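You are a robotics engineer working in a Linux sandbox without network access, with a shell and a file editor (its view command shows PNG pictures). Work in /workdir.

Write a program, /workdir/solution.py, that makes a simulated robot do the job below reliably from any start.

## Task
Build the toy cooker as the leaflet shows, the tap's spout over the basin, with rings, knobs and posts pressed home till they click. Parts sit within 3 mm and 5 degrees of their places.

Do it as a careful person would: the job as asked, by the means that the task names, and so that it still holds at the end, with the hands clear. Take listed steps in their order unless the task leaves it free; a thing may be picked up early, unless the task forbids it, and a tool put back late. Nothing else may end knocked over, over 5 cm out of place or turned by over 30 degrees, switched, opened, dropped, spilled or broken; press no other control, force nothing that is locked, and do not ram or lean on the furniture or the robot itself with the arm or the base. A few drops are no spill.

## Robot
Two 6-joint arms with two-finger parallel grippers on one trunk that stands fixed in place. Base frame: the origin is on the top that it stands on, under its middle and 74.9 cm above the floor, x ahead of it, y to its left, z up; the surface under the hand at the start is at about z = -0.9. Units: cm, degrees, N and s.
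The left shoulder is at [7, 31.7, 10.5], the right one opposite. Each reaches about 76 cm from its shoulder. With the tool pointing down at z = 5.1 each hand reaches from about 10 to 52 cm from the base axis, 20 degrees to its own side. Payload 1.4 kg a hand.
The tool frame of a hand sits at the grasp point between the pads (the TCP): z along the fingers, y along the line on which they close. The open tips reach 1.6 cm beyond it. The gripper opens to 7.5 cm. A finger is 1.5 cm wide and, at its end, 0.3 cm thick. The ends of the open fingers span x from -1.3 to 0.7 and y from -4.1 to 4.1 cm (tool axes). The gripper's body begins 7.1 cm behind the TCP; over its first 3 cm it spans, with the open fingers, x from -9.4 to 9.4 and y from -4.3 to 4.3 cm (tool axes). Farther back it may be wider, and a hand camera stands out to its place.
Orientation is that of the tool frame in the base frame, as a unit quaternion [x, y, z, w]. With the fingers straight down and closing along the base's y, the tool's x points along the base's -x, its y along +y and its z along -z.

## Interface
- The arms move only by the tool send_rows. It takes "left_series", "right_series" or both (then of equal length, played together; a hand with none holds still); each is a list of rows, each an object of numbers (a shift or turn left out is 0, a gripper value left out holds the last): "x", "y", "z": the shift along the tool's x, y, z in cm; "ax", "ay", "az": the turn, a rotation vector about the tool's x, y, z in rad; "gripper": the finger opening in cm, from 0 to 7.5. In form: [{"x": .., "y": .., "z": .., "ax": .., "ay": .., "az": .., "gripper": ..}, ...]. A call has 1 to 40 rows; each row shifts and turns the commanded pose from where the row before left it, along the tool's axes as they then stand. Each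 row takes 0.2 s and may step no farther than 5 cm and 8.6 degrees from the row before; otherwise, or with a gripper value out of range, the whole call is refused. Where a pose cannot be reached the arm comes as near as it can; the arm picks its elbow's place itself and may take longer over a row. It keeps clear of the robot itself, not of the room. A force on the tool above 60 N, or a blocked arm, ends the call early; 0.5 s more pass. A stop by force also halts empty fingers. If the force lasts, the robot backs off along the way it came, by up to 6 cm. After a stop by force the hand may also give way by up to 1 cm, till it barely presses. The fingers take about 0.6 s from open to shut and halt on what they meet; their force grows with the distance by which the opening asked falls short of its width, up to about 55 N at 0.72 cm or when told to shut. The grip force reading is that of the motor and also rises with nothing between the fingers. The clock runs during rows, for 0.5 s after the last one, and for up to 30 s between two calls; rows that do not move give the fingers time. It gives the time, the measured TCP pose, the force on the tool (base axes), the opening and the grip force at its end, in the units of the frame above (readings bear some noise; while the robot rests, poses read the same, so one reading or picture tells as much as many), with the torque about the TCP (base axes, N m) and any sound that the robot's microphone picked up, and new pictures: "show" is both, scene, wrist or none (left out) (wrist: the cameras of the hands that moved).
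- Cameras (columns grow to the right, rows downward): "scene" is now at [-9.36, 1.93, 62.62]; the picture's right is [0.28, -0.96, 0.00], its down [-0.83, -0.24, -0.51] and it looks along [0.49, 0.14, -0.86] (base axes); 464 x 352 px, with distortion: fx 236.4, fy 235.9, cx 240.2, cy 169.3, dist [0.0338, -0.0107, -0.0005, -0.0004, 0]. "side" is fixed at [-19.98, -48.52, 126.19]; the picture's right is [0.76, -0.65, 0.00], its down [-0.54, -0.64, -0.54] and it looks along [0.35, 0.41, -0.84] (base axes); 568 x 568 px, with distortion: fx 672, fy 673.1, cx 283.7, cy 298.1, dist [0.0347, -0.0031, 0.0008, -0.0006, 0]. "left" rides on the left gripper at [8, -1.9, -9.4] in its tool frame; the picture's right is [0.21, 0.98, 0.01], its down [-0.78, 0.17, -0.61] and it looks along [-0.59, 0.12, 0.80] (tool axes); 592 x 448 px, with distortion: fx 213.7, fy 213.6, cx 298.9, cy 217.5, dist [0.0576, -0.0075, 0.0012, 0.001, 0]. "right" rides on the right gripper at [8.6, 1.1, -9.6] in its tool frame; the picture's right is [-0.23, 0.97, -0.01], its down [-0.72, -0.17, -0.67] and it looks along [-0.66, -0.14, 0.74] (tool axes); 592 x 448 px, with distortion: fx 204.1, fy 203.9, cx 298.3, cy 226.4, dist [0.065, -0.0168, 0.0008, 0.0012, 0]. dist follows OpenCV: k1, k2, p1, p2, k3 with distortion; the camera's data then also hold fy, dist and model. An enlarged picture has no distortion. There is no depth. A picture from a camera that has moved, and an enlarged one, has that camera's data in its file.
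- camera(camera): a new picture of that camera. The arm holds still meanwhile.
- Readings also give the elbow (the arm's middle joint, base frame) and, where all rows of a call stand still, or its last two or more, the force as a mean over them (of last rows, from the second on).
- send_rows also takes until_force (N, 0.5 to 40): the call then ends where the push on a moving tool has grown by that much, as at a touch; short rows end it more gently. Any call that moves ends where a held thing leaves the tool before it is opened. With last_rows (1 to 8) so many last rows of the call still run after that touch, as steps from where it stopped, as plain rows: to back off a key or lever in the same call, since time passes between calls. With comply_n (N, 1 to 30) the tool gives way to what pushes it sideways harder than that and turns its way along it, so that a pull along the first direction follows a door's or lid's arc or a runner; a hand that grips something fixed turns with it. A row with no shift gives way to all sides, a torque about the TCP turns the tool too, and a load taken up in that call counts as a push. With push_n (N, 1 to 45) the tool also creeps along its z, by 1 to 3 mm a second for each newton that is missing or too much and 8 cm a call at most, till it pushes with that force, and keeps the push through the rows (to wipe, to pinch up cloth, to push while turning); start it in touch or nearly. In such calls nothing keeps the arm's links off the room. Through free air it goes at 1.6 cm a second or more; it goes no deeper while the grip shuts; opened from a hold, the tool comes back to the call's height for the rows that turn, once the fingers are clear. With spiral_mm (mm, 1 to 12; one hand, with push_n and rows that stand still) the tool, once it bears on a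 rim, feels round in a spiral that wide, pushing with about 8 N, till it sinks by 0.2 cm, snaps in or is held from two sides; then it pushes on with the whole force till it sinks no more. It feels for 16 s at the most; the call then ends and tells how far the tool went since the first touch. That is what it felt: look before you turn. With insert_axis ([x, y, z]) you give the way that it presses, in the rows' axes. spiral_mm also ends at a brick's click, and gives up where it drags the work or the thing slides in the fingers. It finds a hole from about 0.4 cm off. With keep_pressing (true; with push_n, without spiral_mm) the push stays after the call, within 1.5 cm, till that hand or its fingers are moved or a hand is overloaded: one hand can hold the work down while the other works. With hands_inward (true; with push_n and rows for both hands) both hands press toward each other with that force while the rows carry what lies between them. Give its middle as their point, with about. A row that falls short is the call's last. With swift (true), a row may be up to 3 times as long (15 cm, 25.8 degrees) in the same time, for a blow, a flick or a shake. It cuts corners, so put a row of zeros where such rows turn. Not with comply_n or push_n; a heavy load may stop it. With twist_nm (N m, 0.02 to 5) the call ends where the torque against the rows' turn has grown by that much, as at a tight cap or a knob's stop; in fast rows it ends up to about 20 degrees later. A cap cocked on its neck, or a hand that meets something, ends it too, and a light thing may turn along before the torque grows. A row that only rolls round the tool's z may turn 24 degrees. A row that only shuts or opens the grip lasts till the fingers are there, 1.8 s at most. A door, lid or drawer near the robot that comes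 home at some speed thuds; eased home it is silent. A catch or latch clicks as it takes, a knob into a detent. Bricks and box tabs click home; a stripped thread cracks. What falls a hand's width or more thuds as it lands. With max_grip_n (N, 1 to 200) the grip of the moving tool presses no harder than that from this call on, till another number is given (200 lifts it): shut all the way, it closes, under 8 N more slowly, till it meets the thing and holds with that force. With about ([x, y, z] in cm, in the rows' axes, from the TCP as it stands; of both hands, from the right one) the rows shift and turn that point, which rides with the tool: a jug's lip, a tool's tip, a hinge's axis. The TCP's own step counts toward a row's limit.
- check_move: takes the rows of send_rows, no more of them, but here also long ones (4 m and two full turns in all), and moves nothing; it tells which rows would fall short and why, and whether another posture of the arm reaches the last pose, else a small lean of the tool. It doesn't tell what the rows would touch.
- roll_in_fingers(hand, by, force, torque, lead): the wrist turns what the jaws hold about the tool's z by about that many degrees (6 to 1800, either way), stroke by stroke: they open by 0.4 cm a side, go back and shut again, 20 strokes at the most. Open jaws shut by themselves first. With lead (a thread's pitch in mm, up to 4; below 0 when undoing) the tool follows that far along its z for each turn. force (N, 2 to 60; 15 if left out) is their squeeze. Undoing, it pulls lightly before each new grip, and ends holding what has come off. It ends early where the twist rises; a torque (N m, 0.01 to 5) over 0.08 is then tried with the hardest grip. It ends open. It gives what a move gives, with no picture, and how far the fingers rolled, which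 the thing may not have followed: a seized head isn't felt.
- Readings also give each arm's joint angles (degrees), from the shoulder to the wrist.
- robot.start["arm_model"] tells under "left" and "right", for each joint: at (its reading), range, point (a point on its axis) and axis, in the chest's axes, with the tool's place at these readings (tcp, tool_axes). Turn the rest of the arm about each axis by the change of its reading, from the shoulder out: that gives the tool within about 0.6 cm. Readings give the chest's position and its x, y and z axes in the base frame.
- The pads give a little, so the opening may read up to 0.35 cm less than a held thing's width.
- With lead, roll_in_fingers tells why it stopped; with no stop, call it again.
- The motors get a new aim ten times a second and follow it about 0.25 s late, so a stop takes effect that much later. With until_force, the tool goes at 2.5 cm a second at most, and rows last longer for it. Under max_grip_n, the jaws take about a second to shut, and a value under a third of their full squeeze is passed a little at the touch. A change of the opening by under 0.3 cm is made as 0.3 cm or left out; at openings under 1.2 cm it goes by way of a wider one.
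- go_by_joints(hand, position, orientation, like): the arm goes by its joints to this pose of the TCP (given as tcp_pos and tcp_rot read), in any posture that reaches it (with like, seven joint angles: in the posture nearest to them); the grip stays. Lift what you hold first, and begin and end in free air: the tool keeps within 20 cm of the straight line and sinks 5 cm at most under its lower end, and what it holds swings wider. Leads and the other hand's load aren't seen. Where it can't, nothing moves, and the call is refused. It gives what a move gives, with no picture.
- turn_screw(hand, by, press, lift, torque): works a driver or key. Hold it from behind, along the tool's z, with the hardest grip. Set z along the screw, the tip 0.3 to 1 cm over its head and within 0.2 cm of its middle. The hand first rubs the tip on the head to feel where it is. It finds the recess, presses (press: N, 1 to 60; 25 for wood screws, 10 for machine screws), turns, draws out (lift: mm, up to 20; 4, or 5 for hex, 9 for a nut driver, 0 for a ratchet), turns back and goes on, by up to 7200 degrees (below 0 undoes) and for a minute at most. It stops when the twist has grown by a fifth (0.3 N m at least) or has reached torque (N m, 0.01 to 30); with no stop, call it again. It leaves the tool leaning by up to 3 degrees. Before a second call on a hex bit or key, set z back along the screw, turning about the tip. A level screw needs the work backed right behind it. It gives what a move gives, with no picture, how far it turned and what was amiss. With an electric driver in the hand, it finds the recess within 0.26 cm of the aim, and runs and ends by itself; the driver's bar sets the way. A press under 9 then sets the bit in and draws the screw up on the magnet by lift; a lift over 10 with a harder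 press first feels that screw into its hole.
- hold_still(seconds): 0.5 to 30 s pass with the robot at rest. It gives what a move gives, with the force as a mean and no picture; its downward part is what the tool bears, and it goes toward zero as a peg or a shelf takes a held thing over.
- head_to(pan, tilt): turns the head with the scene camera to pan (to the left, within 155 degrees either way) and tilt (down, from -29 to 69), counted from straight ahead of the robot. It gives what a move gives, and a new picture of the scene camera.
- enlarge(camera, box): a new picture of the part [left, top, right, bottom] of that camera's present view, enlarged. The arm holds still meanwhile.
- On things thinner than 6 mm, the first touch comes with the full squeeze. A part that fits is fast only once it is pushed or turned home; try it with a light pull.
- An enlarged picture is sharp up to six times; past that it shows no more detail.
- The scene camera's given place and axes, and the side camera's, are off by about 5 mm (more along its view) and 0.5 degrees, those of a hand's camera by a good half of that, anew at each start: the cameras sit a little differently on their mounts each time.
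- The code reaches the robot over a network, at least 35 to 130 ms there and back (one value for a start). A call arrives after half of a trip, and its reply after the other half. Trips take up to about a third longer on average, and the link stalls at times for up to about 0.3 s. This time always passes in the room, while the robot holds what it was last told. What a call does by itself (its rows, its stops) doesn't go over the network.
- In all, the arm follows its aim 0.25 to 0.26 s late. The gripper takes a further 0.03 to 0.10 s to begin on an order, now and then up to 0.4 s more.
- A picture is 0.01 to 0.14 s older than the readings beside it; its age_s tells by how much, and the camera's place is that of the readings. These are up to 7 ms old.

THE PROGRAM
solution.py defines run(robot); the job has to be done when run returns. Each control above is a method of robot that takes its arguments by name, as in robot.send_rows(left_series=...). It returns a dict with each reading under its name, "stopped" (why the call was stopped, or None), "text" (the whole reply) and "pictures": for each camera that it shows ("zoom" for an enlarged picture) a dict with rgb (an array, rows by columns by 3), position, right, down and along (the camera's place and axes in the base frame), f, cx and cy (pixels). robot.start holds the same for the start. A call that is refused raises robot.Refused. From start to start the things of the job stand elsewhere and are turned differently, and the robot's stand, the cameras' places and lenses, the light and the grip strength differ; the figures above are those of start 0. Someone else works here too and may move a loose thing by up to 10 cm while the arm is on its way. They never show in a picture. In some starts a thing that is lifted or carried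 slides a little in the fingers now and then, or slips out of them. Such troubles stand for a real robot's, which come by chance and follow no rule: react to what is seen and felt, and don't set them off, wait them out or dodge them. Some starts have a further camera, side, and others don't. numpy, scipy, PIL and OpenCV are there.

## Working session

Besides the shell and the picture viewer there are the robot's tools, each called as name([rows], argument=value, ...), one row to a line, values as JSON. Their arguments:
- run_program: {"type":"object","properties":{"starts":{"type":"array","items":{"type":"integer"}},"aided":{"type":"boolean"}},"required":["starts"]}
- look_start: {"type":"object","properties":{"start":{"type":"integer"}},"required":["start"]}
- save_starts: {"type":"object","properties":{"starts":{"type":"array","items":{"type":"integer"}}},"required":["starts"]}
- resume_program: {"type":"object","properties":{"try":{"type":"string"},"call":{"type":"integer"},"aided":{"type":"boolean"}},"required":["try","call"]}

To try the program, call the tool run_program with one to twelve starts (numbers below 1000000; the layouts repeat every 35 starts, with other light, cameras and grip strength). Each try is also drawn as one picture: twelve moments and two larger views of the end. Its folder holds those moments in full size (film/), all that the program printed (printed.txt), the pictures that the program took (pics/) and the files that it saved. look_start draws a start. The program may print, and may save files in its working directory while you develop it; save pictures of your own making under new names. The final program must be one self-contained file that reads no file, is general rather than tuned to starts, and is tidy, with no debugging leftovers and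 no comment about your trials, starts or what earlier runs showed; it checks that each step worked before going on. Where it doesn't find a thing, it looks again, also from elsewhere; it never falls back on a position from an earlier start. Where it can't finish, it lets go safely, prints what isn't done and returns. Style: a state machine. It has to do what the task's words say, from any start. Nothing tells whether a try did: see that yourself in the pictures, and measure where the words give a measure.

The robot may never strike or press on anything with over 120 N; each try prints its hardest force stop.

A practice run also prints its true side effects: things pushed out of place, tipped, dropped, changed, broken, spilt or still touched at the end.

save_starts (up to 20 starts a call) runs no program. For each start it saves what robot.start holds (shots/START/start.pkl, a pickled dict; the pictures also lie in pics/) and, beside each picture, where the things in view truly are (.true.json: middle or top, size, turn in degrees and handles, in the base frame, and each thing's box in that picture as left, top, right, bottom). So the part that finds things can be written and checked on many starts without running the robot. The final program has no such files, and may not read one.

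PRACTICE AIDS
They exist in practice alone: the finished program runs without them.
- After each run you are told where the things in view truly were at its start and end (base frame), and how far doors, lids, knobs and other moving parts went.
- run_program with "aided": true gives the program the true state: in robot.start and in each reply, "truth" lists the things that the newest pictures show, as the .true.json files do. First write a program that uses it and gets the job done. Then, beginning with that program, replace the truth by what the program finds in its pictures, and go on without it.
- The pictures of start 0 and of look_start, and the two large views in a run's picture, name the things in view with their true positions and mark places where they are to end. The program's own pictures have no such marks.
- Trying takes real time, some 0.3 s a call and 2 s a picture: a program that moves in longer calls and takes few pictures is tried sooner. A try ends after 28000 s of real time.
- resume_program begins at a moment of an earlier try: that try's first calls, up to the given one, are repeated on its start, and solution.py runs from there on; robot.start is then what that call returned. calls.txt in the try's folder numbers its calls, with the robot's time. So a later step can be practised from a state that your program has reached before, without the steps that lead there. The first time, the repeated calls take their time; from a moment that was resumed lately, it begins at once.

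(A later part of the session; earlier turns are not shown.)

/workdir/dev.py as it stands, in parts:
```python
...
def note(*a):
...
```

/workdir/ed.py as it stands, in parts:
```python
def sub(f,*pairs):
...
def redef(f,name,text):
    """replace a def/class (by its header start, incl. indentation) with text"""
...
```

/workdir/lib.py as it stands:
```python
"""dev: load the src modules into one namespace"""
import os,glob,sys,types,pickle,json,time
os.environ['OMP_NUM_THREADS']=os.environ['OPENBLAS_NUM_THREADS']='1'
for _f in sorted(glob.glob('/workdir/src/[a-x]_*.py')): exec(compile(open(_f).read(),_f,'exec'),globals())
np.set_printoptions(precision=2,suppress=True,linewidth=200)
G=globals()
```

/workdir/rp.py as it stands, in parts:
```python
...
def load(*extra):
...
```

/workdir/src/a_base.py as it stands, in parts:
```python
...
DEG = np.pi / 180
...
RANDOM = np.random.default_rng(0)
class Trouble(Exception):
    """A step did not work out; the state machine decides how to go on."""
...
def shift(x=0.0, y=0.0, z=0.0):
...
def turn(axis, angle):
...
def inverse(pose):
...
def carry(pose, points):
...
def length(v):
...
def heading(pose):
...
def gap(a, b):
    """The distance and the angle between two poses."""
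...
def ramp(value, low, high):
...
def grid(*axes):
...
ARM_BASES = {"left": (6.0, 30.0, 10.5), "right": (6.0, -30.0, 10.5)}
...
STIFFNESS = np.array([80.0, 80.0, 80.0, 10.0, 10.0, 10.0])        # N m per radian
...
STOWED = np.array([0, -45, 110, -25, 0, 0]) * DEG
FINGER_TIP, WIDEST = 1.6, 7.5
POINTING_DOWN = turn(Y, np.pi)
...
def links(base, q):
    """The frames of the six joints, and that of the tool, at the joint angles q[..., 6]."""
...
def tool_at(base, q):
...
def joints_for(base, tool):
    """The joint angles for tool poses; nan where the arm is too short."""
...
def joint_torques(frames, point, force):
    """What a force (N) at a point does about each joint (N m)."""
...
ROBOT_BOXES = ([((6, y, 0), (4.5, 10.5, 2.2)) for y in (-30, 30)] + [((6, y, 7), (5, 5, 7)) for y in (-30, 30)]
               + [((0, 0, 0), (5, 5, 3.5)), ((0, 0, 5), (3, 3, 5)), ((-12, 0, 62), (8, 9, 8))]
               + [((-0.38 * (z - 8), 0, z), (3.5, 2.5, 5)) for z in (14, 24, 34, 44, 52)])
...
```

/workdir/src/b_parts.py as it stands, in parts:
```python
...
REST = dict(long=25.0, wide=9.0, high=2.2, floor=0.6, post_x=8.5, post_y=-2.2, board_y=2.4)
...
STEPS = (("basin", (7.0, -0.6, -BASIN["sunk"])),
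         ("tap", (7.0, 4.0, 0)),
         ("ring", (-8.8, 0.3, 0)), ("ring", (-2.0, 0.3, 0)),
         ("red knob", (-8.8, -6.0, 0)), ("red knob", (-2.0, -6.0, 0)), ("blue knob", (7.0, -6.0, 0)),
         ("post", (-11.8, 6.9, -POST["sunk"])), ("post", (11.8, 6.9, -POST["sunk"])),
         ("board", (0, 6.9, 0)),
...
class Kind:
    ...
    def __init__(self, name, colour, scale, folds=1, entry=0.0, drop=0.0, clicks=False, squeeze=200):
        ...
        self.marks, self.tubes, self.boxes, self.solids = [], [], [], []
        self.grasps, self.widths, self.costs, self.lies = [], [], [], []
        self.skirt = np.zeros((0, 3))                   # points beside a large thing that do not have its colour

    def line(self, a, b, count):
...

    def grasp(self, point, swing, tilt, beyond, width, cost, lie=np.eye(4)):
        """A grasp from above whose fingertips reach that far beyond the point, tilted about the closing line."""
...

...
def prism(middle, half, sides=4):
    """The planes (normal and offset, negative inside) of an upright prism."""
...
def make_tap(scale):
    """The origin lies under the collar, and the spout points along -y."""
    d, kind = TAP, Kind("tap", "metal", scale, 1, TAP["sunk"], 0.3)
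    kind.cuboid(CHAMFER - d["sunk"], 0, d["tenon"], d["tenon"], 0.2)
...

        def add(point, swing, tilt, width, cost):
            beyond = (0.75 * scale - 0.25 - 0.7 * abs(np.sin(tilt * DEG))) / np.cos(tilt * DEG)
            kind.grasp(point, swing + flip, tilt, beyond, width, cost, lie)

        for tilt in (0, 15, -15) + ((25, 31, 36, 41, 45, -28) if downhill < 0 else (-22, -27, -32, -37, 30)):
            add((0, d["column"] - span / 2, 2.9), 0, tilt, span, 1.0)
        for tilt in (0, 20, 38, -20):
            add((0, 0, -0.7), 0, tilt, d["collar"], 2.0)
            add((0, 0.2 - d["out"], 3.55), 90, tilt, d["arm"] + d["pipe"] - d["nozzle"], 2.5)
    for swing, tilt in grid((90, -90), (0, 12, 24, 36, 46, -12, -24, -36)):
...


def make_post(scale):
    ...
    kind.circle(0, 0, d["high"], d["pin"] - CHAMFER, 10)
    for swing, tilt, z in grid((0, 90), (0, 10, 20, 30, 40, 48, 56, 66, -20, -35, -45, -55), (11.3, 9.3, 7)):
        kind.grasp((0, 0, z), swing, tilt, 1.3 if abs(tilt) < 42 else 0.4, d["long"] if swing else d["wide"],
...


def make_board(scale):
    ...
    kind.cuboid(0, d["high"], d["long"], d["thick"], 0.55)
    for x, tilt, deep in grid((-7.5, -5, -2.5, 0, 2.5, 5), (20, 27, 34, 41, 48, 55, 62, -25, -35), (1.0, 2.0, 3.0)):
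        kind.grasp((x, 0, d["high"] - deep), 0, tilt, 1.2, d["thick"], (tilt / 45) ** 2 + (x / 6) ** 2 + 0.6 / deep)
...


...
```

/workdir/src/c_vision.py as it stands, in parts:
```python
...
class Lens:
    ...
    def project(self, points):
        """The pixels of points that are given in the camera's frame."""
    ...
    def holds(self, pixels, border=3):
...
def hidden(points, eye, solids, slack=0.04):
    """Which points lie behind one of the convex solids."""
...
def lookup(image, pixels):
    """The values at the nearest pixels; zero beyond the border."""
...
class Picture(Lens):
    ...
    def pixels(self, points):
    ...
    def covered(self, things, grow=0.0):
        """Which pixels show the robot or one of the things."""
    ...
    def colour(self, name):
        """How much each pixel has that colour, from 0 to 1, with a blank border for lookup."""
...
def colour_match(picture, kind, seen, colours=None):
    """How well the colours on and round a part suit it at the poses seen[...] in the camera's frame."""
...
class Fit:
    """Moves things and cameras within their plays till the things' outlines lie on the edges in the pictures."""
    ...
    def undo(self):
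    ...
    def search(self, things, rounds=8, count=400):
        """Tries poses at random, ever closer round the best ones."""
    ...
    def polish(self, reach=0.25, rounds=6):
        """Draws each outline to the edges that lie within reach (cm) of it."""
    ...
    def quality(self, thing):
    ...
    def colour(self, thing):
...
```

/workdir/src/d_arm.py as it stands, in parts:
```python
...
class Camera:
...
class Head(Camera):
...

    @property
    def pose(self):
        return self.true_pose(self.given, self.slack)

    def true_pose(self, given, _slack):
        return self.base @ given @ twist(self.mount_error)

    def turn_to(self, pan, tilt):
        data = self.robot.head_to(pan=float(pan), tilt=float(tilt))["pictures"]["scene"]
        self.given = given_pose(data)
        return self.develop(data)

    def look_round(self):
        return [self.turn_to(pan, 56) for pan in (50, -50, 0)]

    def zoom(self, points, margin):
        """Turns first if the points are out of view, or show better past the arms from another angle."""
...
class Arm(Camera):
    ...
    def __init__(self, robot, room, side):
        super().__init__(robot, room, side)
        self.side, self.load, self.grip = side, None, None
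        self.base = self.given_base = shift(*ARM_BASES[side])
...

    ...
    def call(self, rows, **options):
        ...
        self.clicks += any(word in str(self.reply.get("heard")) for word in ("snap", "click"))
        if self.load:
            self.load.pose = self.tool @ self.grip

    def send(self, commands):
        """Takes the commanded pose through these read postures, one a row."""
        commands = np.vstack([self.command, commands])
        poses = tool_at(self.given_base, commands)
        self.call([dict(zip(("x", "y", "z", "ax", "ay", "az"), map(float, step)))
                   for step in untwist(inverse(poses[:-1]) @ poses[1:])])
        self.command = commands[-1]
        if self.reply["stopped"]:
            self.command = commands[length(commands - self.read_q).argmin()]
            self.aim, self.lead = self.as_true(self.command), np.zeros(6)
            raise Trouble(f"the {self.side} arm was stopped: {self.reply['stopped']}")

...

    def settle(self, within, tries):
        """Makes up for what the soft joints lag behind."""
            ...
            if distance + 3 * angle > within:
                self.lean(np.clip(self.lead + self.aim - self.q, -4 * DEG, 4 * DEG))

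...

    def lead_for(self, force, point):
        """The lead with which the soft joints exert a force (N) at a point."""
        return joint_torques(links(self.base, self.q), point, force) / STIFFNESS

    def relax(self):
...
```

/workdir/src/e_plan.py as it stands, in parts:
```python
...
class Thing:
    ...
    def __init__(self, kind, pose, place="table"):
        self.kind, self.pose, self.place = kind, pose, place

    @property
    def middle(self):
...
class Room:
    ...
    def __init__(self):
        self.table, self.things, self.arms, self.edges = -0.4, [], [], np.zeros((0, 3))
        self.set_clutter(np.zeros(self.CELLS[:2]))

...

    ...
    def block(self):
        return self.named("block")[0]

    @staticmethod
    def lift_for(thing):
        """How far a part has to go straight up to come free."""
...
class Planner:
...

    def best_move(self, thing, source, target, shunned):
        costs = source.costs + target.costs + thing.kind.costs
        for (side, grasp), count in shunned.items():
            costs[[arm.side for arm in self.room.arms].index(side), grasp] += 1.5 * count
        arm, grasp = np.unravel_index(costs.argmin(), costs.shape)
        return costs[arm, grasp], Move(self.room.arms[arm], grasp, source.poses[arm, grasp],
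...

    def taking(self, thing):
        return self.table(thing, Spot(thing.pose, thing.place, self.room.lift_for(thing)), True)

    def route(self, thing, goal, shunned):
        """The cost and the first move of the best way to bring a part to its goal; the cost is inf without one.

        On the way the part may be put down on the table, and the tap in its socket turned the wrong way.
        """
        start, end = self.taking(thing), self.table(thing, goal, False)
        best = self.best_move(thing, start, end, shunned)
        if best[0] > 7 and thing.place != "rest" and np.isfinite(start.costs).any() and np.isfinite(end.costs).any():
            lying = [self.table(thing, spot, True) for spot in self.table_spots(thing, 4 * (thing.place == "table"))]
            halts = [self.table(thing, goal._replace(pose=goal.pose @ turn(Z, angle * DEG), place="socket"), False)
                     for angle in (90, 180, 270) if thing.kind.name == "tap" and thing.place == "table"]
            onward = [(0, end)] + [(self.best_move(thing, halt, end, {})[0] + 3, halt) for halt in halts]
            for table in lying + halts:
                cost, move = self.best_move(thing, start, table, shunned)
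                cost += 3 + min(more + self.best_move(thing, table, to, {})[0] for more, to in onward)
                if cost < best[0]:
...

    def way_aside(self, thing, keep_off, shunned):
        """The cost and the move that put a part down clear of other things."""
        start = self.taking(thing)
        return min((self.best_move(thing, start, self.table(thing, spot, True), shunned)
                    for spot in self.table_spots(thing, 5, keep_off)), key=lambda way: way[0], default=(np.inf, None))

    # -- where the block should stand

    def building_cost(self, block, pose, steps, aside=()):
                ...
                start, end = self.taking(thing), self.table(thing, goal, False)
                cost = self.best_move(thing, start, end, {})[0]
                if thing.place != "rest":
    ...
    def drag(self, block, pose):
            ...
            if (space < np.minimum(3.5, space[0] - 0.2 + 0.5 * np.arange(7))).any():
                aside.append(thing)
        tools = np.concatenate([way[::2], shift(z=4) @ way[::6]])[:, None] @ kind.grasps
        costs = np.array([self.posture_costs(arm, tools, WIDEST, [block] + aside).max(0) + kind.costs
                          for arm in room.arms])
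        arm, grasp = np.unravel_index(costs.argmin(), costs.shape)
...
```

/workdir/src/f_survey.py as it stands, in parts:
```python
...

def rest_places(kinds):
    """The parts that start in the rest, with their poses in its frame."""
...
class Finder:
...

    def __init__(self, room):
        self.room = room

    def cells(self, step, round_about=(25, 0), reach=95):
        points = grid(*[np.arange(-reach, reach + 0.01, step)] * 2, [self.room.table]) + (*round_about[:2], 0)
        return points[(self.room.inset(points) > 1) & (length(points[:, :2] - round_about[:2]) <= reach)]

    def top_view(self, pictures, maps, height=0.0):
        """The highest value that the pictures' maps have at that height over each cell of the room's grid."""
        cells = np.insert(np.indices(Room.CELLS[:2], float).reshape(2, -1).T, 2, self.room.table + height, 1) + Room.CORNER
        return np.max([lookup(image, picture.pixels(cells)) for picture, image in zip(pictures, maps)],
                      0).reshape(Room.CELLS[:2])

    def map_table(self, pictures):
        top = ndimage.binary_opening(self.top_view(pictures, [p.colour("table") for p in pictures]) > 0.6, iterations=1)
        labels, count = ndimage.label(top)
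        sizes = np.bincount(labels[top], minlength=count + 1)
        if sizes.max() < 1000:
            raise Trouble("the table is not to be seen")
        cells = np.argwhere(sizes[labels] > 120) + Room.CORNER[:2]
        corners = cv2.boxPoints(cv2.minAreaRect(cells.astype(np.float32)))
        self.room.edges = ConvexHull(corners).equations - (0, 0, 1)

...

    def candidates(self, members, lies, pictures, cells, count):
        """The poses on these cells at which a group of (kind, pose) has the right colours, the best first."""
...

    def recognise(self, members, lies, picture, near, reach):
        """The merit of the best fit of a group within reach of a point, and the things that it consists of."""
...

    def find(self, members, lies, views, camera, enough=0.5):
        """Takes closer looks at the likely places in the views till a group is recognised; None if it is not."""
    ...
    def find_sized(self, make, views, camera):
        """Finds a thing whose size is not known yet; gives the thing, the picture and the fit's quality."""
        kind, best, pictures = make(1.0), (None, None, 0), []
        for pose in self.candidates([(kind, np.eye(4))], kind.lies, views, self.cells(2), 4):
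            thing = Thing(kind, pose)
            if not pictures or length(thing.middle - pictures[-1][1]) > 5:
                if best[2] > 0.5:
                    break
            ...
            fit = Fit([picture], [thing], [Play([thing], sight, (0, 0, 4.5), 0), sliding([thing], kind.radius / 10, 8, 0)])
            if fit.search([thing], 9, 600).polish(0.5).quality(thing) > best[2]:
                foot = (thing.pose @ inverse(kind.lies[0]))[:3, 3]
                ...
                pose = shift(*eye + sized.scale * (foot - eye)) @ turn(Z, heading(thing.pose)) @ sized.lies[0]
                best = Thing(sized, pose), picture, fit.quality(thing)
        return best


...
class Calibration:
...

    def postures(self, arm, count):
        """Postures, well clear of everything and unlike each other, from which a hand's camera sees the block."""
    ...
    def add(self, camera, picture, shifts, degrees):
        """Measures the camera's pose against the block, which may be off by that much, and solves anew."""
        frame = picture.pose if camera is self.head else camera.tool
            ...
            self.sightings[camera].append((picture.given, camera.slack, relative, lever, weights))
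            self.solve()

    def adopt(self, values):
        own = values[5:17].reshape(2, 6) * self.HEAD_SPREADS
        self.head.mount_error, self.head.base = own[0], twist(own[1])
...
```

View /workdir/v/a.png

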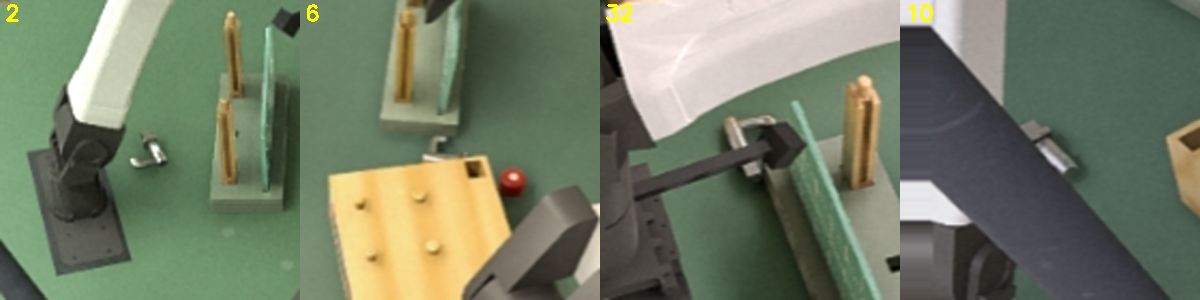

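```bash
cd /workdir && echo $PYTHONPATH; cat > py <<'E'
#!/bin/bash
# run a python snippet from stdin with /workdir on the path
cd /workdir; PYTHONPATH=/workdir:$PYTHONPATH python3 - "$@"
E
chmod +x py; ./py < /tmp/d.py
```

```text
2 82 80 [('tap', array([15. , 36.1])), ('board', array([30. , 33.6])), ('post', array([23.7, 27.2])), ('rest', array([27.9, 34.2]))]
   0 w4.1 tilt 0 [ 0.69  0.02  7.81 32.56 41.86]
   1 w4.1 tilt 15 [ 0.72 -1.11  6.64 21.11 40.45]
   2 w4.1 tilt 15 [ 0.62 -0.56  6.77 46.42 46.76]
   3 w4.1 tilt 22 [ 0.54 -0.63  6.04 52.92 48.73]
   4 w4.1 tilt 27 [ 0.48 -0.65  5.61 57.39 49.59]
   5 w4.1 tilt 32 [ 0.41 -0.67  5.25 61.65 50.44]
   6 w4.1 tilt 37 [ 0.31 -0.69  4.98 65.64 51.28]
   7 w4.1 tilt 30 [ 0.74 -1.27  5.51 16.07 44.66]
   8 w1.6 tilt 0 [ 0.86 -1.96  5.92 19.37 39.57]
   10 w1.6 tilt 20 [ 0.9  -1.83  4.81 10.32 44.46]
   14 w1.6 tilt 20 [ 0.74 -0.84  5.58 36.72 45.46]
   16 w4.1 tilt 0 [ 0.69 -1.35  5.46 16.32 43.81]
   18 w4.1 tilt 15 [-1.72 -1.37  5.29 18.18 47.45]
   24 w4.1 tilt 28 [-0.87 -1.11  5.58 24.39 44.78]
6 82 80 [('tap', array([38.3, 13.4])), ('red knob', array([42.7,  6.4])), ('post', array([35.8, 22.9]))]
   0 w4.6 tilt 0 [ -0.18   7.    15.23 143.87  41.52]
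   1 w4.6 tilt 15 [ -0.27   7.    17.06 124.8   41.84]
   2 w4.6 tilt 15 [ -0.28   7.     9.53 161.75  41.78]
   7 w4.6 tilt 30 [ -1.38   7.    18.58 105.54  42.88]
   8 w1.8 tilt 0 [ -1.68   7.    14.12 129.5   42.72]
   9 w1.9 tilt 0 [ -1.54   7.    20.28 130.06  38.  ]
   10 w1.8 tilt 20 [ -1.21   7.    15.29 104.08  43.64]
   11 w1.9 tilt 20 [ -0.56   7.    20.08 128.8   35.19]
   12 w1.8 tilt 38 [-1.39  7.   16.62 81.54 45.13]
   13 w1.9 tilt 38 [ -3.76   7.    19.38 131.25  34.26]
   14 w1.8 tilt 20 [ -1.12   7.     9.56 152.85  42.47]
   26 w1.9 tilt 0 [ -0.48   7.    20.29 129.43  37.56]
   28 w1.9 tilt 20 [ -0.33   7.    19.98 129.09  40.74]
   30 w1.9 tilt 38 [ -0.98   7.    19.15 132.34  43.87]
32 82 80 [('tap', array([28.4, 13.4])), ('board', array([26.3, 27.5])), ('post', array([22.1, 19.1])), ('rest', array([23.9, 27.4]))]
   2 w4.3 tilt 15 [-2.12  7.   13.31 67.66 39.15]
   3 w4.3 tilt 22 [-2.37  7.   12.91 65.37 40.46]
   4 w4.3 tilt 27 [-2.38  7.   12.68 64.18 41.46]
   5 w4.3 tilt 32 [-2.39  7.   12.53 63.34 42.49]
   6 w4.3 tilt 37 [-2.41  7.   12.43 62.79 43.56]
   16 w4.3 tilt 0 [-0.25  7.   13.41 96.38 34.15]
   17 w4.3 tilt 15 [-1.89  7.   14.9  83.91 35.55]
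   18 w4.3 tilt 15 [ -1.11   7.    12.55 109.51  32.62]
   19 w4.3 tilt 25 [-1.87  7.   15.33 76.67 36.83]
   20 w4.3 tilt 31 [-1.85  7.   14.74 72.96 37.71]
   21 w4.3 tilt 36 [-1.84  7.   14.28 70.29 38.51]
   22 w4.3 tilt 41 [-1.84  7.   13.87 68.02 39.34]
   23 w4.3 tilt 45 [-1.83  7.   13.57 66.51 40.03]
   24 w4.3 tilt 28 [ -3.     7.    11.23 120.39  29.87]
```

```bash
cd /workdir && ./py <<'E'
from tplan import *
for s in (10,18,30,34,0,32):
    room,K,sc=world(s); pl=Planner(room); t=room.named('tap')[0]; k=t.kind; blk=room.block
    P=pl.better_stand(blk,STEPS)
    if P is not None: blk.pose=P
    b=room.named('basin')[0]; b.pose=seat(b.kind,blk.pose,STEPS[0][1]).pose; b.place='home'
    goal=seat(k,blk.pose,STEPS[1][1]); print(s,'sock',goal.pose[:2,3],'%.0f'%np.degrees(heading(goal.pose)),[(x.kind.name,x.middle[:2].round(),round(np.degrees(heading(x.pose)))) for x in room.things if x.kind.name in('leaflet','rest')])
    for a in (0,90,180,270):
        T=pl.table(t,goal._replace(pose=goal.pose@turn(Z,a*DEG),place='socket'),False); print('   ',a,[np.flatnonzero(np.isfinite(c)).tolist() for c in T.costs])
    sp=pl.table_spots(t,4); print('   spots',[x.pose[:2,3].round() for x in sp[::12]], np.flatnonzero(np.isfinite(pl.taking(t).costs[0])))
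E
```

```text
10 sock [43.89 12.06] -26 [('rest', array([52., 37.]), -107), ('leaflet', array([66.,  8.]), -104)]
    0 [[], [69, 70]]
    90 [[75, 76, 77, 78], [6]]
    180 [[56], [77, 78]]
    270 [[67, 68, 69, 70], [56]]
   spots [array([15.,  2.]), array([27., -4.]), array([30., 35.]), array([27., 47.])] [ 0  1  2  3  4  5  7  8 10 12 14 26 28 30 31 32]
18 sock [40.76 27.64] -18 [('leaflet', array([68., 26.]), -95), ('rest', array([27., 60.]), -114)]
    0 [[66, 67, 68, 69, 70, 74, 79, 80, 81], []]
    90 [[23, 75, 76, 77, 78], []]
    180 [[56, 66, 71, 72, 73, 74, 75, 76, 77, 78], []]
    270 [[40, 67, 68, 69, 70], []]
   spots [array([27.,  2.]), array([ 27., -10.]), array([48., -1.]), array([36., 44.])] [ 1  7 10 11 12]
30 sock [32.26 14.96] -124 [('rest', array([48., 54.]), -80), ('leaflet', array([69., 27.]), -104)]
    0 [[66, 67, 68, 69, 70], [52, 53, 54, 55, 56]]
    90 [[6, 66, 67, 68, 71, 72, 74, 75, 79, 80, 81], [69, 70]]
    180 [[74, 75, 76, 77, 78], [2, 3, 4, 5, 6]]
    270 [[56, 66, 67, 71, 72, 73, 74, 75, 76, 79, 80], [77, 78]]
   spots [array([33., -1.]), array([42.,  8.]), array([24., 50.]), array([33., 59.])] [ 8 10 12 30]
34 sock [41.32 10.61] -43 [('rest', array([57., 40.]), -161), ('leaflet', array([55., -9.]), -133)]
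    0 [[67, 68, 69, 70, 79, 80, 81], [69, 70]]
    90 [[23, 75, 76, 77, 78], [6]]
    180 [[56, 71, 72, 73, 75, 76, 77, 78], [77, 78]]
    270 [[40, 56, 67, 68, 69, 70], [56]]
   spots [array([51., 19.]), array([33., 37.]), array([ 30., -29.]), array([33., 49.])] [19 20 29]
0 sock [39.31 28.35] 116 [('rest', array([40., 52.]), -77)]
    0 [[54, 55, 56, 74, 75, 76, 77, 78], []]
    90 [[52, 53, 54, 55, 56, 66, 67, 68, 69, 70, 74, 79, 80, 81], [52, 53]]
    180 [[3, 4, 5, 6, 23, 66, 67, 68, 69, 70], []]
    270 [[2, 3, 4, 5, 6, 66, 71, 72, 73, 74, 75, 76, 77, 78], [2, 3, 4, 5]]
   spots [array([15.,  1.]), array([36.,  1.]), array([27., 19.]), array([ 36., -11.])] [ 0  8  9 11 13 14 26 32]
32 sock [19.99 -7.83] -144 [('rest', array([24., 27.]), -88), ('leaflet', array([59.,  5.]), -73)]
    0 [[67, 68, 69, 70], [52, 53, 54, 55, 56, 66, 67, 71, 72, 73, 74, 75, 76, 77, 78, 79]]
    90 [[5, 6, 71, 72, 73, 75, 76, 77, 78], [37, 38, 39, 40, 66, 67, 68, 69, 70]]
    180 [[75, 76, 77, 78], [3, 4, 5, 6, 66, 67, 68, 69, 70, 71, 74, 75, 79, 80, 81]]
    270 [[55, 56, 67, 68, 69, 70, 79, 80, 81], [6, 20, 21, 22, 23, 74, 75, 76, 77, 78]]
   spots [array([33., 22.]), array([39., -8.]), array([33., 34.]), array([ 42., -20.])] []
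```

```bash
cd /workdir && ./py <<'E'
from tplan import *
for s in (18,):
    room,K,sc=world(s); pl=Planner(room); t=room.named('tap')[0]; k=t.kind; blk=room.block; print(sc)
    blk.pose=shift(40.76,27.64,blk.pose[2,3])@turn(Z,-18*DEG)@shift(-7*sc,-4*sc)
    goal=seat(k,blk.pose,STEPS[1][1]); arm=room.arms[0]; print(arm.given_mount[:3,3])
    for g in (52,53,54,55,56):
        tool=shift(z=k.drop)@goal.pose@turn(Z,np.pi)@k.grasps[g]; q=joints_for(arm.base,tool); c,r=arm.balls(q[None],k.widths[g]+1); d=room.distance(c,[t])[0]-r
        print(g,'tilt %.0f'%np.degrees(np.arccos(-tool[2,2])),tool[2,3]-blk.pose[2,3],q/DEG,room.clearances(arm,q[None],k.widths[g]+1,[t])[:,0],d.argmin(),len(r))
    for lie in k.lies[:2]:
      for g in (2,3,4,5,6,52,53,54,55,56,20,21,22,23):
        P=shift(27,2,room.table)@turn(Z,np.arange(0,360,15)*DEG)@lie
        if (P[0]@k.grasps[g])[2,2]<0: print(g,pl.posture_costs(arm,P@k.grasps[g],k.widths[g]+2.4,room.things).round(1))
E
```

```text
1.0592592592592593
[ 8.06 -2.25 -9.98]
52 tilt 78 3.6440956732998577 [ 12.42 -20.09 161.86 -37.92 -29.69   6.96] [-4.45  7.   12.8  55.97 46.57] 60 75
53 tilt 71 3.811440975217269 [ 10.99 -22.4  155.15 -21.27 -27.27  10.22] [-2.7   7.   14.05 59.55 46.42] 60 75
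54 tilt 66 3.9369440269484306 [  9.85 -22.17 150.07 -11.17 -25.27  12.13] [-1.41  7.   14.89 62.67 46.56] 60 75
55 tilt 61 4.066138508122392 [  8.67 -20.88 144.82  -2.14 -23.11  13.68] [-0.08  7.   15.74 66.22 46.81] 60 75
56 tilt 56 4.198093692144897 [  7.46 -18.81 139.47   6.11 -20.88  14.91] [ 1.26  7.   16.6  70.2  47.01] 60 75
2 [1.6 1.6 1.7 1.8 1.9 2.5 inf inf inf inf inf inf 2.3 1.9 1.8 1.7 1.6 1.6 1.5 1.7 2.  2.  1.7 1.5]
3 [2.5 2.4 2.5 2.6 2.7 3.  inf inf inf inf inf inf 2.9 2.7 2.6 2.5 2.4 2.5 inf inf inf inf inf inf]
4 [3.8 3.1 3.1 3.2 3.3 3.5 inf inf inf inf inf inf 3.4 3.3 3.2 3.1 3.1 3.9 inf inf inf inf inf inf]
5 [inf 3.9 3.8 3.9 4.  4.1 inf inf inf inf inf inf 4.1 4.  3.9 3.8 3.9 inf inf inf inf inf inf inf]
6 [inf inf inf inf inf inf inf inf inf inf inf inf inf inf inf inf inf inf inf inf inf inf inf inf]
20 [inf inf 1.8 1.5 1.4 1.2 1.2 1.1 1.1 1.1 1.1 1.2 1.3 1.4 1.5 1.9 inf inf inf inf inf inf inf inf]
21 [inf inf 2.3 1.5 1.4 1.3 1.2 1.1 1.1 1.1 1.1 1.2 1.3 1.4 1.5 2.6 inf inf inf inf inf inf inf inf]
22 [inf inf inf 1.6 1.4 1.3 1.2 1.1 1.1 1.1 1.1 1.2 1.3 1.5 1.6 inf inf inf inf inf inf inf inf inf]
23 [inf inf inf 1.7 1.5 1.4 1.2 1.1 1.1 1.1 1.2 1.3 1.4 1.5 1.7 inf inf inf inf inf inf inf inf inf]
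52 [2.3 1.9 1.8 1.7 1.6 1.6 1.5 1.7 2.  2.  1.7 1.5 1.6 1.6 1.7 1.8 1.9 2.6 inf inf inf inf inf inf]
53 [2.9 2.7 2.6 2.5 2.4 2.5 inf inf inf inf inf inf 2.5 2.4 2.5 2.6 2.7 3.  inf inf inf inf inf inf]
54 [3.4 3.3 3.2 3.1 3.1 3.9 inf inf inf inf inf inf 3.8 3.1 3.1 3.2 3.3 3.5 inf inf inf inf inf inf]
55 [4.1 4.  3.9 3.8 4.  inf inf inf inf inf inf inf inf 3.9 3.8 3.9 4.  4.1 inf inf inf inf inf inf]
56 [inf inf inf inf inf inf inf inf inf inf inf inf inf inf inf inf inf inf inf inf inf inf inf inf]
```

```bash
cd /workdir && ./py <<'E'
from ed import *
redef('b','    def grasp','''
    def grasp(self, point, swing, tilt, beyond, width, cost, lie=np.eye(4), skews=()):
        """A grasp from above whose fingertips reach that far beyond the point, tilted about the closing line.

        The hand may also come at one of the skews, and the pads then turn the part square as they close.
        """
        self.settles += [len(self.grasps)] * (1 + len(skews))
        for skew in (0, *skews):
            self.grasps.append(shift(*np.array(point) * self.scale) @ inverse(lie) @ turn(Z, (swing + skew) * DEG)
                               @ turn(Y, -tilt * DEG) @ POINTING_DOWN @ shift(z=beyond - FINGER_TIP))
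            self.widths.append(width * self.scale)
            self.costs.append(cost + abs(skew) / 8)
''')
sub('b','self.grasps, self.widths, self.costs, self.lies = [], [], [], []','self.grasps, self.settles, self.widths, self.costs, self.lies = [], [], [], [], []',
'''        def add(point, swing, tilt, width, cost):''','''        def add(point, swing, tilt, width, cost, *skews):''',
'kind.grasp(point, swing + flip, tilt, beyond, width, cost, lie)','kind.grasp(point, swing + flip, tilt, beyond, width, cost, lie, skews)',
'''((25, 31, 36, 41, 45, -28) if downhill < 0 else (-22, -27, -32, -37, 30)):
            add((0, d["column"] - span / 2, 2.9), 0, tilt, span, 1.0)''','''((28, 36, 41, 45, 48, -28) if downhill < 0 else (-22, -27, -31, -33, -35, 30, 42)):
            add((0, d["column"] - span / 2, 3.1 if tilt < -20 else 2.8), 0, tilt, span, 1.0)''',
'''d["collar"], 2.0)''','''d["collar"], 2.0, 20, -20)
            add((0, 0, 1.8), 0, tilt, 2 * d["column"], 2.0, 20, -20)''',
'''d["nozzle"], 2.5)''','''d["nozzle"], 2.5, 20, -20)''',
'TAP["sunk"], 0.3)','TAP["sunk"], 0.7)')
sub('e','costs = source.costs + target.costs + thing.kind.costs','costs = source.costs + target.costs[:, thing.kind.settles] + thing.kind.costs',
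'self.table_spots(thing, 4 * (thing.place == "table"))','self.table_spots(thing, 6 * (thing.place == "table"))')
E
(python3 tplan.py 2 10 18 6 1 > /tmp/a.txt &  python3 tplan.py 30 34 32 26 16 > /tmp/b.txt; wait); cat /tmp/a.txt /tmp/b.txt
```

```text
 2  74>38 r(-16, -4, 15)rire    R1/0  Lt23/93 L2/0  R2/7  L2/0  R2/7  R2/0  L1/19 L3/19 L1/27 R7/34 17/23s
10  43                          R2/24 Lt15/108 L2/7  R4/24 R2/7  R4/32 R3/10 L1/19 L2/30 L2/34 Rt8/0 10/16s
18  82>28 l(  8, -4, 75)plrire  L1/7  Lt13/108 L2/0  L2/7  L2/0  L3/15 L2/0  L1/19 L1/19 L1/34 Rt7/0 17/23s
 6  37                          R1/0  Lt19/86 R2/7  R2/0  L2/7  R2/0  R2/0  L1/19 L4/48 R4/55 R2/24 3/9s
 1 111>58 l( -4, 16,-60)        L1/0  Lt18/92 L2/7  L2/0  L2/7  L2/0  L2/0  L2/40 **post L2/41 L2/24 26/31s
30  82>62 l( -8,  0,  0)re      L1/7  Lt17/113 L2/0  L2/7  L2/0  L2/0  L2/0  L1/19 L2/30 **board R5/45 31/36s
34  59                          R3/24 Lt16/65 L2/0  L3/24 L2/0  L2/0  L2/0  L1/19 L3/48 L1/34 L2/24 11/16s
32  58>30 r(  0,  4, 30)ta      R1/0  Rt10/123 R2/7  R2/0  R2/15 R2/0  R2/0  L1/19 L3/19 R2/41 R2/24 16/21s
26  57                          R1/7  Rt16/93 R2/0  R2/0  R2/0  R2/0  R2/0  L1/19 L3/48 L2/41 **plank 11/17s
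16  37                          L2/15 Lt11/135 L2/0  L2/15 R2/7  R5/40 R3/15 L2/19 L1/19 L1/34 Rt12/0 4/10s
```

```bash
cd /workdir && ./py <<'E'
from tplan import *
for s,name in ((1,'post'),(30,'board'),(26,'plank')):
    room,K,sc=world(s); pl=Planner(room); print(s,'%.2f'%sc,[(x.kind.name,x.middle[:2].round(),round(np.degrees(heading(x.pose)))) for x in room.things if x.kind.name in('leaflet','rest','block','plank')])
    if name=='board': room.things=[t for t in room.things if t.kind.name!='post']
    if name=='plank': room.things=[t for t in room.things if t.kind.name in('leaflet','rest','block','plank')]
    for t in room.named(name):
      k=t.kind; print(' ',t.middle,pl.taking(t).costs.min(1))
      for arm in room.arms:
        tools=((t.pose@k.twins)[:,None]@k.grasps).reshape(-1,4,4); q=joints_for(arm.base,tools); q2=joints_for(arm.base,shift(z=room.lift_for(t)+.5)@tools)
        ok=np.isfinite(reach_costs(arm,q)); ok2=np.isfinite(reach_costs(arm,q2)); f=np.tile(arm.fits(k),2); print('   ',arm.side,np.isfinite(q[:,2]).sum(),ok.sum(),ok2.sum(),(ok&ok2&f).sum(), np.nanmax(np.r_[0,q2[f,2]])/DEG)
        for i in np.flatnonzero(ok&ok2&f)[:5]: print('      ',i,room.clearances(arm,q[i:i+1],k.widths[i%len(k.widths)]+2.4,[t])[:,0])
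E
```

```text
1 1.07 [('block', array([34., 32.]), -81), ('plank', array([ 25., -11.]), 35), ('leaflet', array([ 49., -16.]), -157), ('rest', array([67., 42.]), -177)]
  [76.4  44.7   7.82] [inf inf]
    left 8 1 0 0 54.236726668448064
    right 0 0 0 0 0.0
  [58.2  43.7   7.82] [0.03  inf]
    left 27 15 13 12 116.89592739867093
       84 [  1.91   7.    21.77 163.12  50.1 ]
       85 [  1.17   7.    22.19 163.12  50.09]
       86 [  0.47   7.    22.61 163.12  50.12]
       87 [  2.16   7.    22.96 152.54  49.7 ]
       88 [  1.39   7.    23.25 152.54  49.73]
    right 0 0 0 0 0.0
30 1.07 [('block', array([41., 24.]), -124), ('plank', array([ 41., -18.]), -117), ('rest', array([48., 54.]), -80), ('leaflet', array([69., 27.]), -104)]
  [50.8  55.    5.33] [inf inf]
    left 120 74 22 0 31.03768028036552
    right 0 0 0 0 0.0
26 1.00 [('block', array([ 21., -12.]), -78), ('plank', array([ 58., -36.]), -90), ('rest', array([37., 12.]), -81), ('leaflet', array([58.,  8.]), -88)]
  [ 58.2 -36.3   0.6] [inf inf]
    left 0 0 0 0 0.0
    right 2 0 0 0 0.0
```

```bash
cd /workdir && cp -r src src_014 && ./py <<'E'
from ed import *
# ---- parts
sub('b','(0, 10, 20, 30, 40, 48, 56, 66, -20, -35, -45, -55), (11.3, 9.3, 7))','(0, 10, 20, 30, 40, 48, 56, 66, 74, 82, -20, -35, -45), (11.3, 9.3, 7))',
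 '''    for x, tilt, deep in grid((-7.5, -5, -2.5, 0, 2.5, 5), (20, 27, 34, 41, 48, 55, 62, -25, -35), (1.0, 2.0, 3.0)):''',
 '''    for x, tilt, deep in grid(np.arange(-4, 5) * 2.4, (20, 27, 34, 41, 48, 55, 62, -25, -35, -45), (1.0, 2.0, 3.0)):''')
# ---- arm
sub('d','''        if self.load:
            self.load.pose = self.tool @ self.grip
''','''        if self.load:
            self.load.pose = self.tool @ self.grip

    def pick_up(self, thing, grip):
        self.load, self.grip, self.held_at, thing.place = thing, grip, self.opening, "hand"

    @property
    def has_lost_load(self):
        return self.load is not None and self.opening < max(self.held_at - 0.8, self.held_at / 2)
''',
'self.side, self.load, self.grip = side, None, None','self.side, self.load, self.grip, self.held_at = side, None, None, 0.0',
'''        if self.reply["stopped"]:
''','''        if self.reply["stopped"] or self.has_lost_load:
''',
'''            raise Trouble(f"the {self.side} arm was stopped: {self.reply['stopped']}")''',
'''            raise Trouble(self.reply["stopped"] or f"the {self.load.kind.name} has slipped out of the fingers")''',
'''            self.command = commands[length(commands - self.read_q).argmin()]
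''','''            passed = np.linspace(commands[:-1], commands[1:], 9).reshape(-1, 6)
            blocked = "blocked" in str(self.reply["stopped"])
            self.command = self.read_q if blocked else passed[length(passed - self.read_q).argmin()]
''',
'''    def settle(self, within, tries):''','''    def settle(self, within, tries, most=4 * DEG):''',
'self.aim - self.q, -4 * DEG, 4 * DEG))','self.aim - self.q, -most, most))',
'''    def lead_for(self, force, point):
        """The lead with which the soft joints exert a force (N) at a point."""
        return joint_torques(links(self.base, self.q), point, force) / STIFFNESS
''','''    @property
    def held_up(self):
        """By how much something keeps the tool above its aim."""
        return self.tool[2, 3] - self.target[2, 3]

    def bear_down(self, point, most):
        """Leads the soft joints so that they press straight down at a point, harder and harder, till a click."""
        clicks = self.clicks
        for force in np.arange(most % 6 + 6, most + 1, 6):
            more = np.clip(self.force + (0, 0, -force), (-3, -3, -9), 3) * (0.4, 0.4, 1)
            lead = self.lead + joint_torques(links(self.base, self.q), point, more) / STIFFNESS
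            if self.clicks > clicks or length(self.as_read(self.aim) + lead - self.read_q) > 21 * DEG:
                break
            self.lean(lead, 0.6)
            note("  push", force, self.force, self.reply[self.side + "_moment"], self.clicks - clicks, "%.1f" % (length(lead) / DEG))  #D
''')
E
grep -rh "STOPPED" runs/*/notes.txt | sort | uniq -c
```

```text
      1 [209 37] STOPPED stopped in row 11 (right hand): the arm was blocked; the commanded pose is now the measured one
      1 [421 47] STOPPED stopped in row 8 (left hand): the arm was blocked; the commanded pose is now the measured one
```

```bash
cd /workdir && ./py <<'E'
from ed import *
# ---------------- room / planner
sub('e','''        self.table, self.things, self.arms, self.edges = -0.4, [], [], np.zeros((0, 3))
''','''        self.table, self.arms, self.edges = -0.4, [], np.zeros((0, 3))
        self.things, self.missing = [], []              # the things whose places are known, and groups of the others
''',
'''    @staticmethod
    def lift_for(thing):''','''    def group(self, thing):
        """A thing on the table with the parts that stand in it."""
        return [thing] + self.at(*{"block": ("home", "socket"), "rest": ("rest",)}.get(thing.kind.name, ()))

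    def lose(self, group):
        self.things = [thing for thing in self.things if thing not in group]
        self.missing.append(group)

    @staticmethod
    def lift_for(thing):''',
'''        return self.named("block")[0]
''','''        if not self.named("block"):
            raise Trouble("the block is not to be seen")
        return self.named("block")[0]
''',
'''        self.kind, self.pose, self.place = kind, pose, place
''','''        self.kind, self.pose, self.place = kind, pose, place
        self.clicked, self.shunned = False, Counter()   # how often each arm and grasp has failed with it
''',
'''    def best_move(self, thing, source, target, shunned):''','''    def best_move(self, thing, source, target):''',
'''        for (side, grasp), count in shunned.items():
            costs[[arm.side for arm in self.room.arms].index(side), grasp] += 1.5 * count
''','''        for (arm, grasp), count in thing.shunned.items():
            costs[self.room.arms.index(arm), grasp] += 1.5 * count
''',
'def route(self, thing, goal, shunned):','def route(self, thing, goal):',
'self.best_move(thing, start, end, shunned)','self.best_move(thing, start, end)',
'self.best_move(thing, halt, end, {})','self.best_move(thing, halt, end)',
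'self.best_move(thing, start, table, shunned)','self.best_move(thing, start, table)',
'self.best_move(thing, table, to, {})','self.best_move(thing, table, to)',
'def way_aside(self, thing, keep_off, shunned):','def way_aside(self, thing, keep_off):',
'self.table(thing, spot, True), shunned)','self.table(thing, spot, True))',
'self.best_move(thing, start, end, {})[0]','self.best_move(thing, start, end)[0]',
'''    def taking(self, thing):
''','''    def taking(self, thing):
        if thing.place == "hand":
            costs = np.full((2, len(thing.kind.grasps)), np.inf)
            for arm, row in zip(self.room.arms, costs):
                if arm.load is thing:
                    row[arm.grasp] = 0
            return Table(None, costs, np.tile(thing.pose, costs.shape + (1, 1)))
''',
'''                aside.append(thing)
''','''                aside.append(thing)
        if not all(np.isfinite(self.taking(thing).costs).any() for thing in aside):
            return np.inf, None, None, []
''',
'''    # -- where the block should stand
''','''    def lookouts(self, arm, points, reach, count):
        """Postures well clear of everything, the places of the hand's camera in them, and which points it has in view."""
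        q = RANDOM.uniform(*arm.limits(6 * DEG), (count, 6))
        toward = points[RANDOM.integers(len(points), size=count)] - ARM_BASES[arm.side]
        q[:, 0] = np.arctan2(toward[:, 1], toward[:, 0]) + RANDOM.uniform(-0.9, 0.9, count)
        q[:, 1:3] = RANDOM.uniform((-25 * DEG, 45 * DEG), (65 * DEG, 150 * DEG), (count, 2))
        q[:, 4] *= 0.6
        tools = tool_at(arm.base, q)
        q = q[(tools[:, 2, 2] < -0.35) & (tools[:, 2, 3] > 9) & (abs(q[:, 0]) < 110 * DEG)]
        eyes = tool_at(arm.base, q) @ arm.mount
        there, away = carry(inverse(eyes), points), eyes[:, None, :3, 3] - points
        seen = (arm.lens.holds(arm.lens.project(there), 15) & (there[..., 1] < 0.15 * there[..., 2])
                & (length(away) < reach) & (away[..., 2] > 0.38 * length(away)))
        keep = np.argsort(-seen.sum(1))[:1500]
        keep = keep[self.room.clearance(arm, q[keep], WIDEST) > 6]
        return q[keep], eyes[keep, :3, 3], seen[keep]

    # -- where the block should stand
''')
sub('d','''    def pick_up(self, thing, grip):
        self.load, self.grip, self.held_at, thing.place = thing, grip, self.opening, "hand"
''','''    def pick_up(self, thing, grasp, grip):
        self.load, self.grasp, self.grip, self.held_at, thing.place = thing, grasp, grip, self.opening, "hand"
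''','''        self.side, self.load, self.grip, self.held_at = side, None, None, 0.0
''','''        self.side = side
        self.load = self.grasp = self.grip = self.held_at = None        # what it holds, how, where, and at what opening
''','''    @property
    def force(self):''','''    @property
    def stowed(self):
        return abs(self.aim - STOWED).max() < 8 * DEG

    @property
    def force(self):''',
'''    def look_round(self):
        return [self.turn_to(pan, 56) for pan in (50, -50, 0)]
''','''    def look_round(self, pans=(50, -50, 5)):
        return [self.turn_to(pan, 56) for pan in pans]
''')
# ---------------- finder
redef('f','def rest_places','''
def filled_rest(kinds):
    """The rest with the parts that start in it."""
    d, scale = REST, kinds["rest"].scale
    return [Thing(kinds["rest"], np.eye(4))] + [
        Thing(kinds[name], shift(*np.multiply((x, y, d["floor"]), scale)), "rest") for name, x, y in
        (("board", 0, d["board_y"]), ("post", -d["post_x"], d["post_y"]), ("post", d["post_x"], d["post_y"]))]
''')
sub('f','''    def __init__(self, room):
        self.room = room

    def cells(self, step, round_about=(25, 0), reach=95):
        points = grid(*[np.arange(-reach, reach + 0.01, step)] * 2, [self.room.table]) + (*round_about[:2], 0)
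        return points[(self.room.inset(points) > 1) & (length(points[:, :2] - round_about[:2]) <= reach)]
''','''    def __init__(self, room):
        self.room, self.refuted = room, []              # the kinds and places where a closer look has found nothing

    def cells(self, step, round_about=(25, 0), reach=95):
        """Points on the free part of the table that the arms can get at."""
        points = grid(*[np.arange(-reach, reach + 0.01, step)] * 2, [self.room.table]) + (*round_about[:2], 0)
        free = (self.room.inset(points) > 1) & (length(points[:, :2] - round_about[:2]) <= reach)
        free &= np.min([length(points[:, :2] - base[:2]) for base in ARM_BASES.values()], 0) < 85
        free &= box_distance(points, ROBOT_BOXES) > 1.5
        for thing in self.room.at("table"):
            free &= box_distance(carry(inverse(thing.pose), points + (0, 0, 1)), thing.kind.boxes[:1]) > 0.4
        return points[free]

    def concealed(self, points, eyes):
        """Which points the robot's feet or one of the things hide from the eyes."""
        out = hidden(points, eyes, [prism(np.array(middle), np.array(half)) for middle, half in ROBOT_BOXES[:6]])
        for thing in self.room.at("table", "rest"):
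            if thing.kind.radius > 6:
                view = inverse(thing.pose)
                out |= hidden(carry(view, points), carry(view, eyes), thing.kind.solids[:1])
        return out
''')
redef('f','    def candidates','''
    def candidates(self, group, lies, pictures, cells, count):
        """The poses on these cells at which a group of things has the right colours, the best first."""
        kind, found = group[0].kind, []
        members = [(t.kind, inverse(group[0].pose) @ t.pose) for t in group if t.place in ("table", "rest")]
        stands = [turn(Z, yaw * DEG) @ lie for lie in lies
                  for yaw in ([0] if kind.round and abs(lie[2, 2]) > 0.9 else range(0, 360, 12))]
        for picture in pictures:
            known = np.pad(picture.covered(self.room.things), 1)
            maps = [np.where(known, np.float32(0.2), picture.colour(part.colour)) for part, _ in members]
            for stand in stands:
                probes = cells[:, None] + carry(stand @ members[-1][1], members[-1][0].skin[:3])
                poses = shift(*cells[lookup(maps[-1], picture.pixels(probes)).mean(1) > 0.25].T) @ stand
                scores = np.mean([colour_match(picture, part, inverse(picture.pose) @ poses @ place, image)
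                                  for (part, place), image in zip(members, maps)], 0)
                best = np.argsort(-scores)[:300 // len(stands) + 10]
                found += [(scores[i], poses[i]) for i in best if scores[i] > 0.15]
        chosen, middle = [], shift(*kind.middle)
        for _, pose in sorted(found, key=lambda pair: -pair[0]):
            if len(chosen) < count:
                distances, angles = gap(np.reshape(chosen, (-1, 4, 4)) @ middle, pose @ middle)
                if not ((distances < 0.25 * kind.radius + 1.5) & (angles < 30 * DEG)).any():
                    chosen.append(pose)
        return chosen

    def match(self, group, picture, reach, degrees, rounds):
        """Fits a group to a picture near where it stands; gives a merit from 0 to 1, and the fit."""
        plays = [sliding(group, reach, degrees)] + [leaning(thing) for thing in group if thing.place == "rest"]
        fit = Fit([picture], group, plays, self.room.things).search(group[:4], rounds, 200 * len(plays)).polish()
        return np.mean([fit.quality(thing) * ramp(fit.colour(thing), 0.05, 0.4) for thing in group[:len(plays)]]), fit

    def confirm(self, group, view, camera):
        """Whether a group still stands where it did, as far as a view or else a closer look can tell."""
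        merit, fit = self.match(group, view, 0.2, 1, 0)
        fit.undo()
        if merit < 0.4 and len(fit.matches[group[0]]) > 25:
            merit, fit = self.match(group, camera.zoom(carry(group[0].pose, group[0].kind.corners), 3), 0.4, 4, 6)
            if merit > 0.3 and group[0].kind.entry:
                return True
            fit.undo()
            note("confirm", group[0].kind.name, "%.2f" % merit)  #D
            return merit > 0.3
        return True
''')
redef('f','    def recognise','''
    def recognise(self, group, lies, picture, near):
        """The merit of the best fit of a group near a point, and the poses of its things."""
        kind, best = group[0].kind, (0, [])
        count = 12 if kind.name == "tap" else 1 + 2 * len(lies)
        for pose in self.candidates(group, lies, [picture], self.cells(0.7 + kind.radius / 30, near, 3), count):
            things = [Thing(t.kind, pose @ inverse(group[0].pose) @ t.pose, t.place) for t in group]
            merit = self.match(things, picture, 0.4 + kind.radius / 25, 8, 5)[0]
            merit *= 0.75 if kind.round and pose[2, 2] < 0.9 else 1         # its plain sides fit more easily
            best = max(best, (merit, [thing.pose for thing in things]), key=lambda pair: pair[0])
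        return best
''')
redef('f','    def find(','''
    def find(self, group, views, camera, least=0.42):
        """Takes closer looks at the likely places in the views till a missing group is recognised."""
        kind, looks, best = group[0].kind, 0, (least, None)
        for pose in self.candidates(group, kind.lies, views, self.cells(0.8 + kind.radius / 18), 60):
            middle = Thing(kind, pose).middle
            if looks < 4 and best[0] < 0.55 and not any(name == (kind.name, camera.name) and length(middle - place) < 3
                                                        for name, place in self.refuted):
                looks += 1
                corners = [carry(pose @ inverse(group[0].pose) @ t.pose, t.kind.corners) for t in group]
                merit, poses = self.recognise(group, kind.lies, camera.zoom(np.vstack(corners), 3), middle)
                note("  look", kind.name, middle[:2], "%.2f" % merit)  #D
                best = max(best, (merit, poses), key=lambda pair: pair[0])
                if merit < least:
                    self.refuted.append(((kind.name, camera.name), middle))
        if best[1]:
            for thing, pose in zip(group, best[1]):
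                thing.pose = pose
            self.room.missing.remove(group)
            self.room.things += group
            note("FOUND", kind.name, group[0].middle[:2], "%.2f" % best[0], group[0].pose[2, :3])  #D

    def find_missing(self, views, camera):
        for group in sorted(self.room.missing, key=lambda group: (group[0].kind.name == "tap", -group[0].kind.radius)):
            self.find(group, views, camera)
''')
sub('f','self.candidates([(kind, np.eye(4))], kind.lies','self.candidates([Thing(kind, np.eye(4))], kind.lies',
'''"""Finds a thing whose size is not known yet; gives the thing, the picture and the fit's quality."""
        kind, best, pictures = make(1.0), (None, None, 0), []''','''"""Finds a thing whose size is not known yet."""
        kind, best, pictures = make(1.0), (0.2, []), []''',
'if best[2] > 0.5:','if best[0] > 0.5:','.quality(thing) > best[2]:','.quality(thing) > best[0]:',
'''                best = Thing(sized, pose), picture, fit.quality(thing)
        return best
''','''                best = fit.quality(thing), [Thing(sized, pose)]
        note("SIZED", kind.name, "%.2f" % best[0], [(t.middle[:2], round(t.kind.scale, 3)) for t in best[1]])  #D
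        self.room.things += best[1]
''')
redef('f','    def postures','''
    def postures(self, arm, planner, count):
        """Postures, unlike each other and near the block, from which a hand's camera sees it."""
        top = carry(self.block.pose, self.block.kind.points[self.block.kind.points[:, 2] == 0][::9])
        q, eyes, seen = planner.lookouts(arm, top, 60, 40000)
        q, away = q[seen.mean(1) > 0.85], length(eyes - top.mean(0))[seen.mean(1) > 0.85]
        if len(q) < count:
            raise Trouble(f"the {arm.side} hand's camera cannot be brought to see the block")
        chosen = [np.argsort(away)[len(q) // 2]]
        while len(chosen) < count:
            unlike = length((q[:, None] - q[chosen]) * (1.3, 1, 1, 1, 1, 0.6)).min(1)
            chosen.append((unlike / (away + 25)).argmax())
        return q[chosen]
''')
sub('f','''            self.solve()

''','''            self.solve()
        return fit.quality(self.block) > 0.45

''','''        """Measures the camera's pose against the block, which may be off by that much, and solves anew."""''',
'''        """Measures the camera's pose, which may be off by that much, against the block; tells whether it could."""''')
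E
```

```text
(no output)
```

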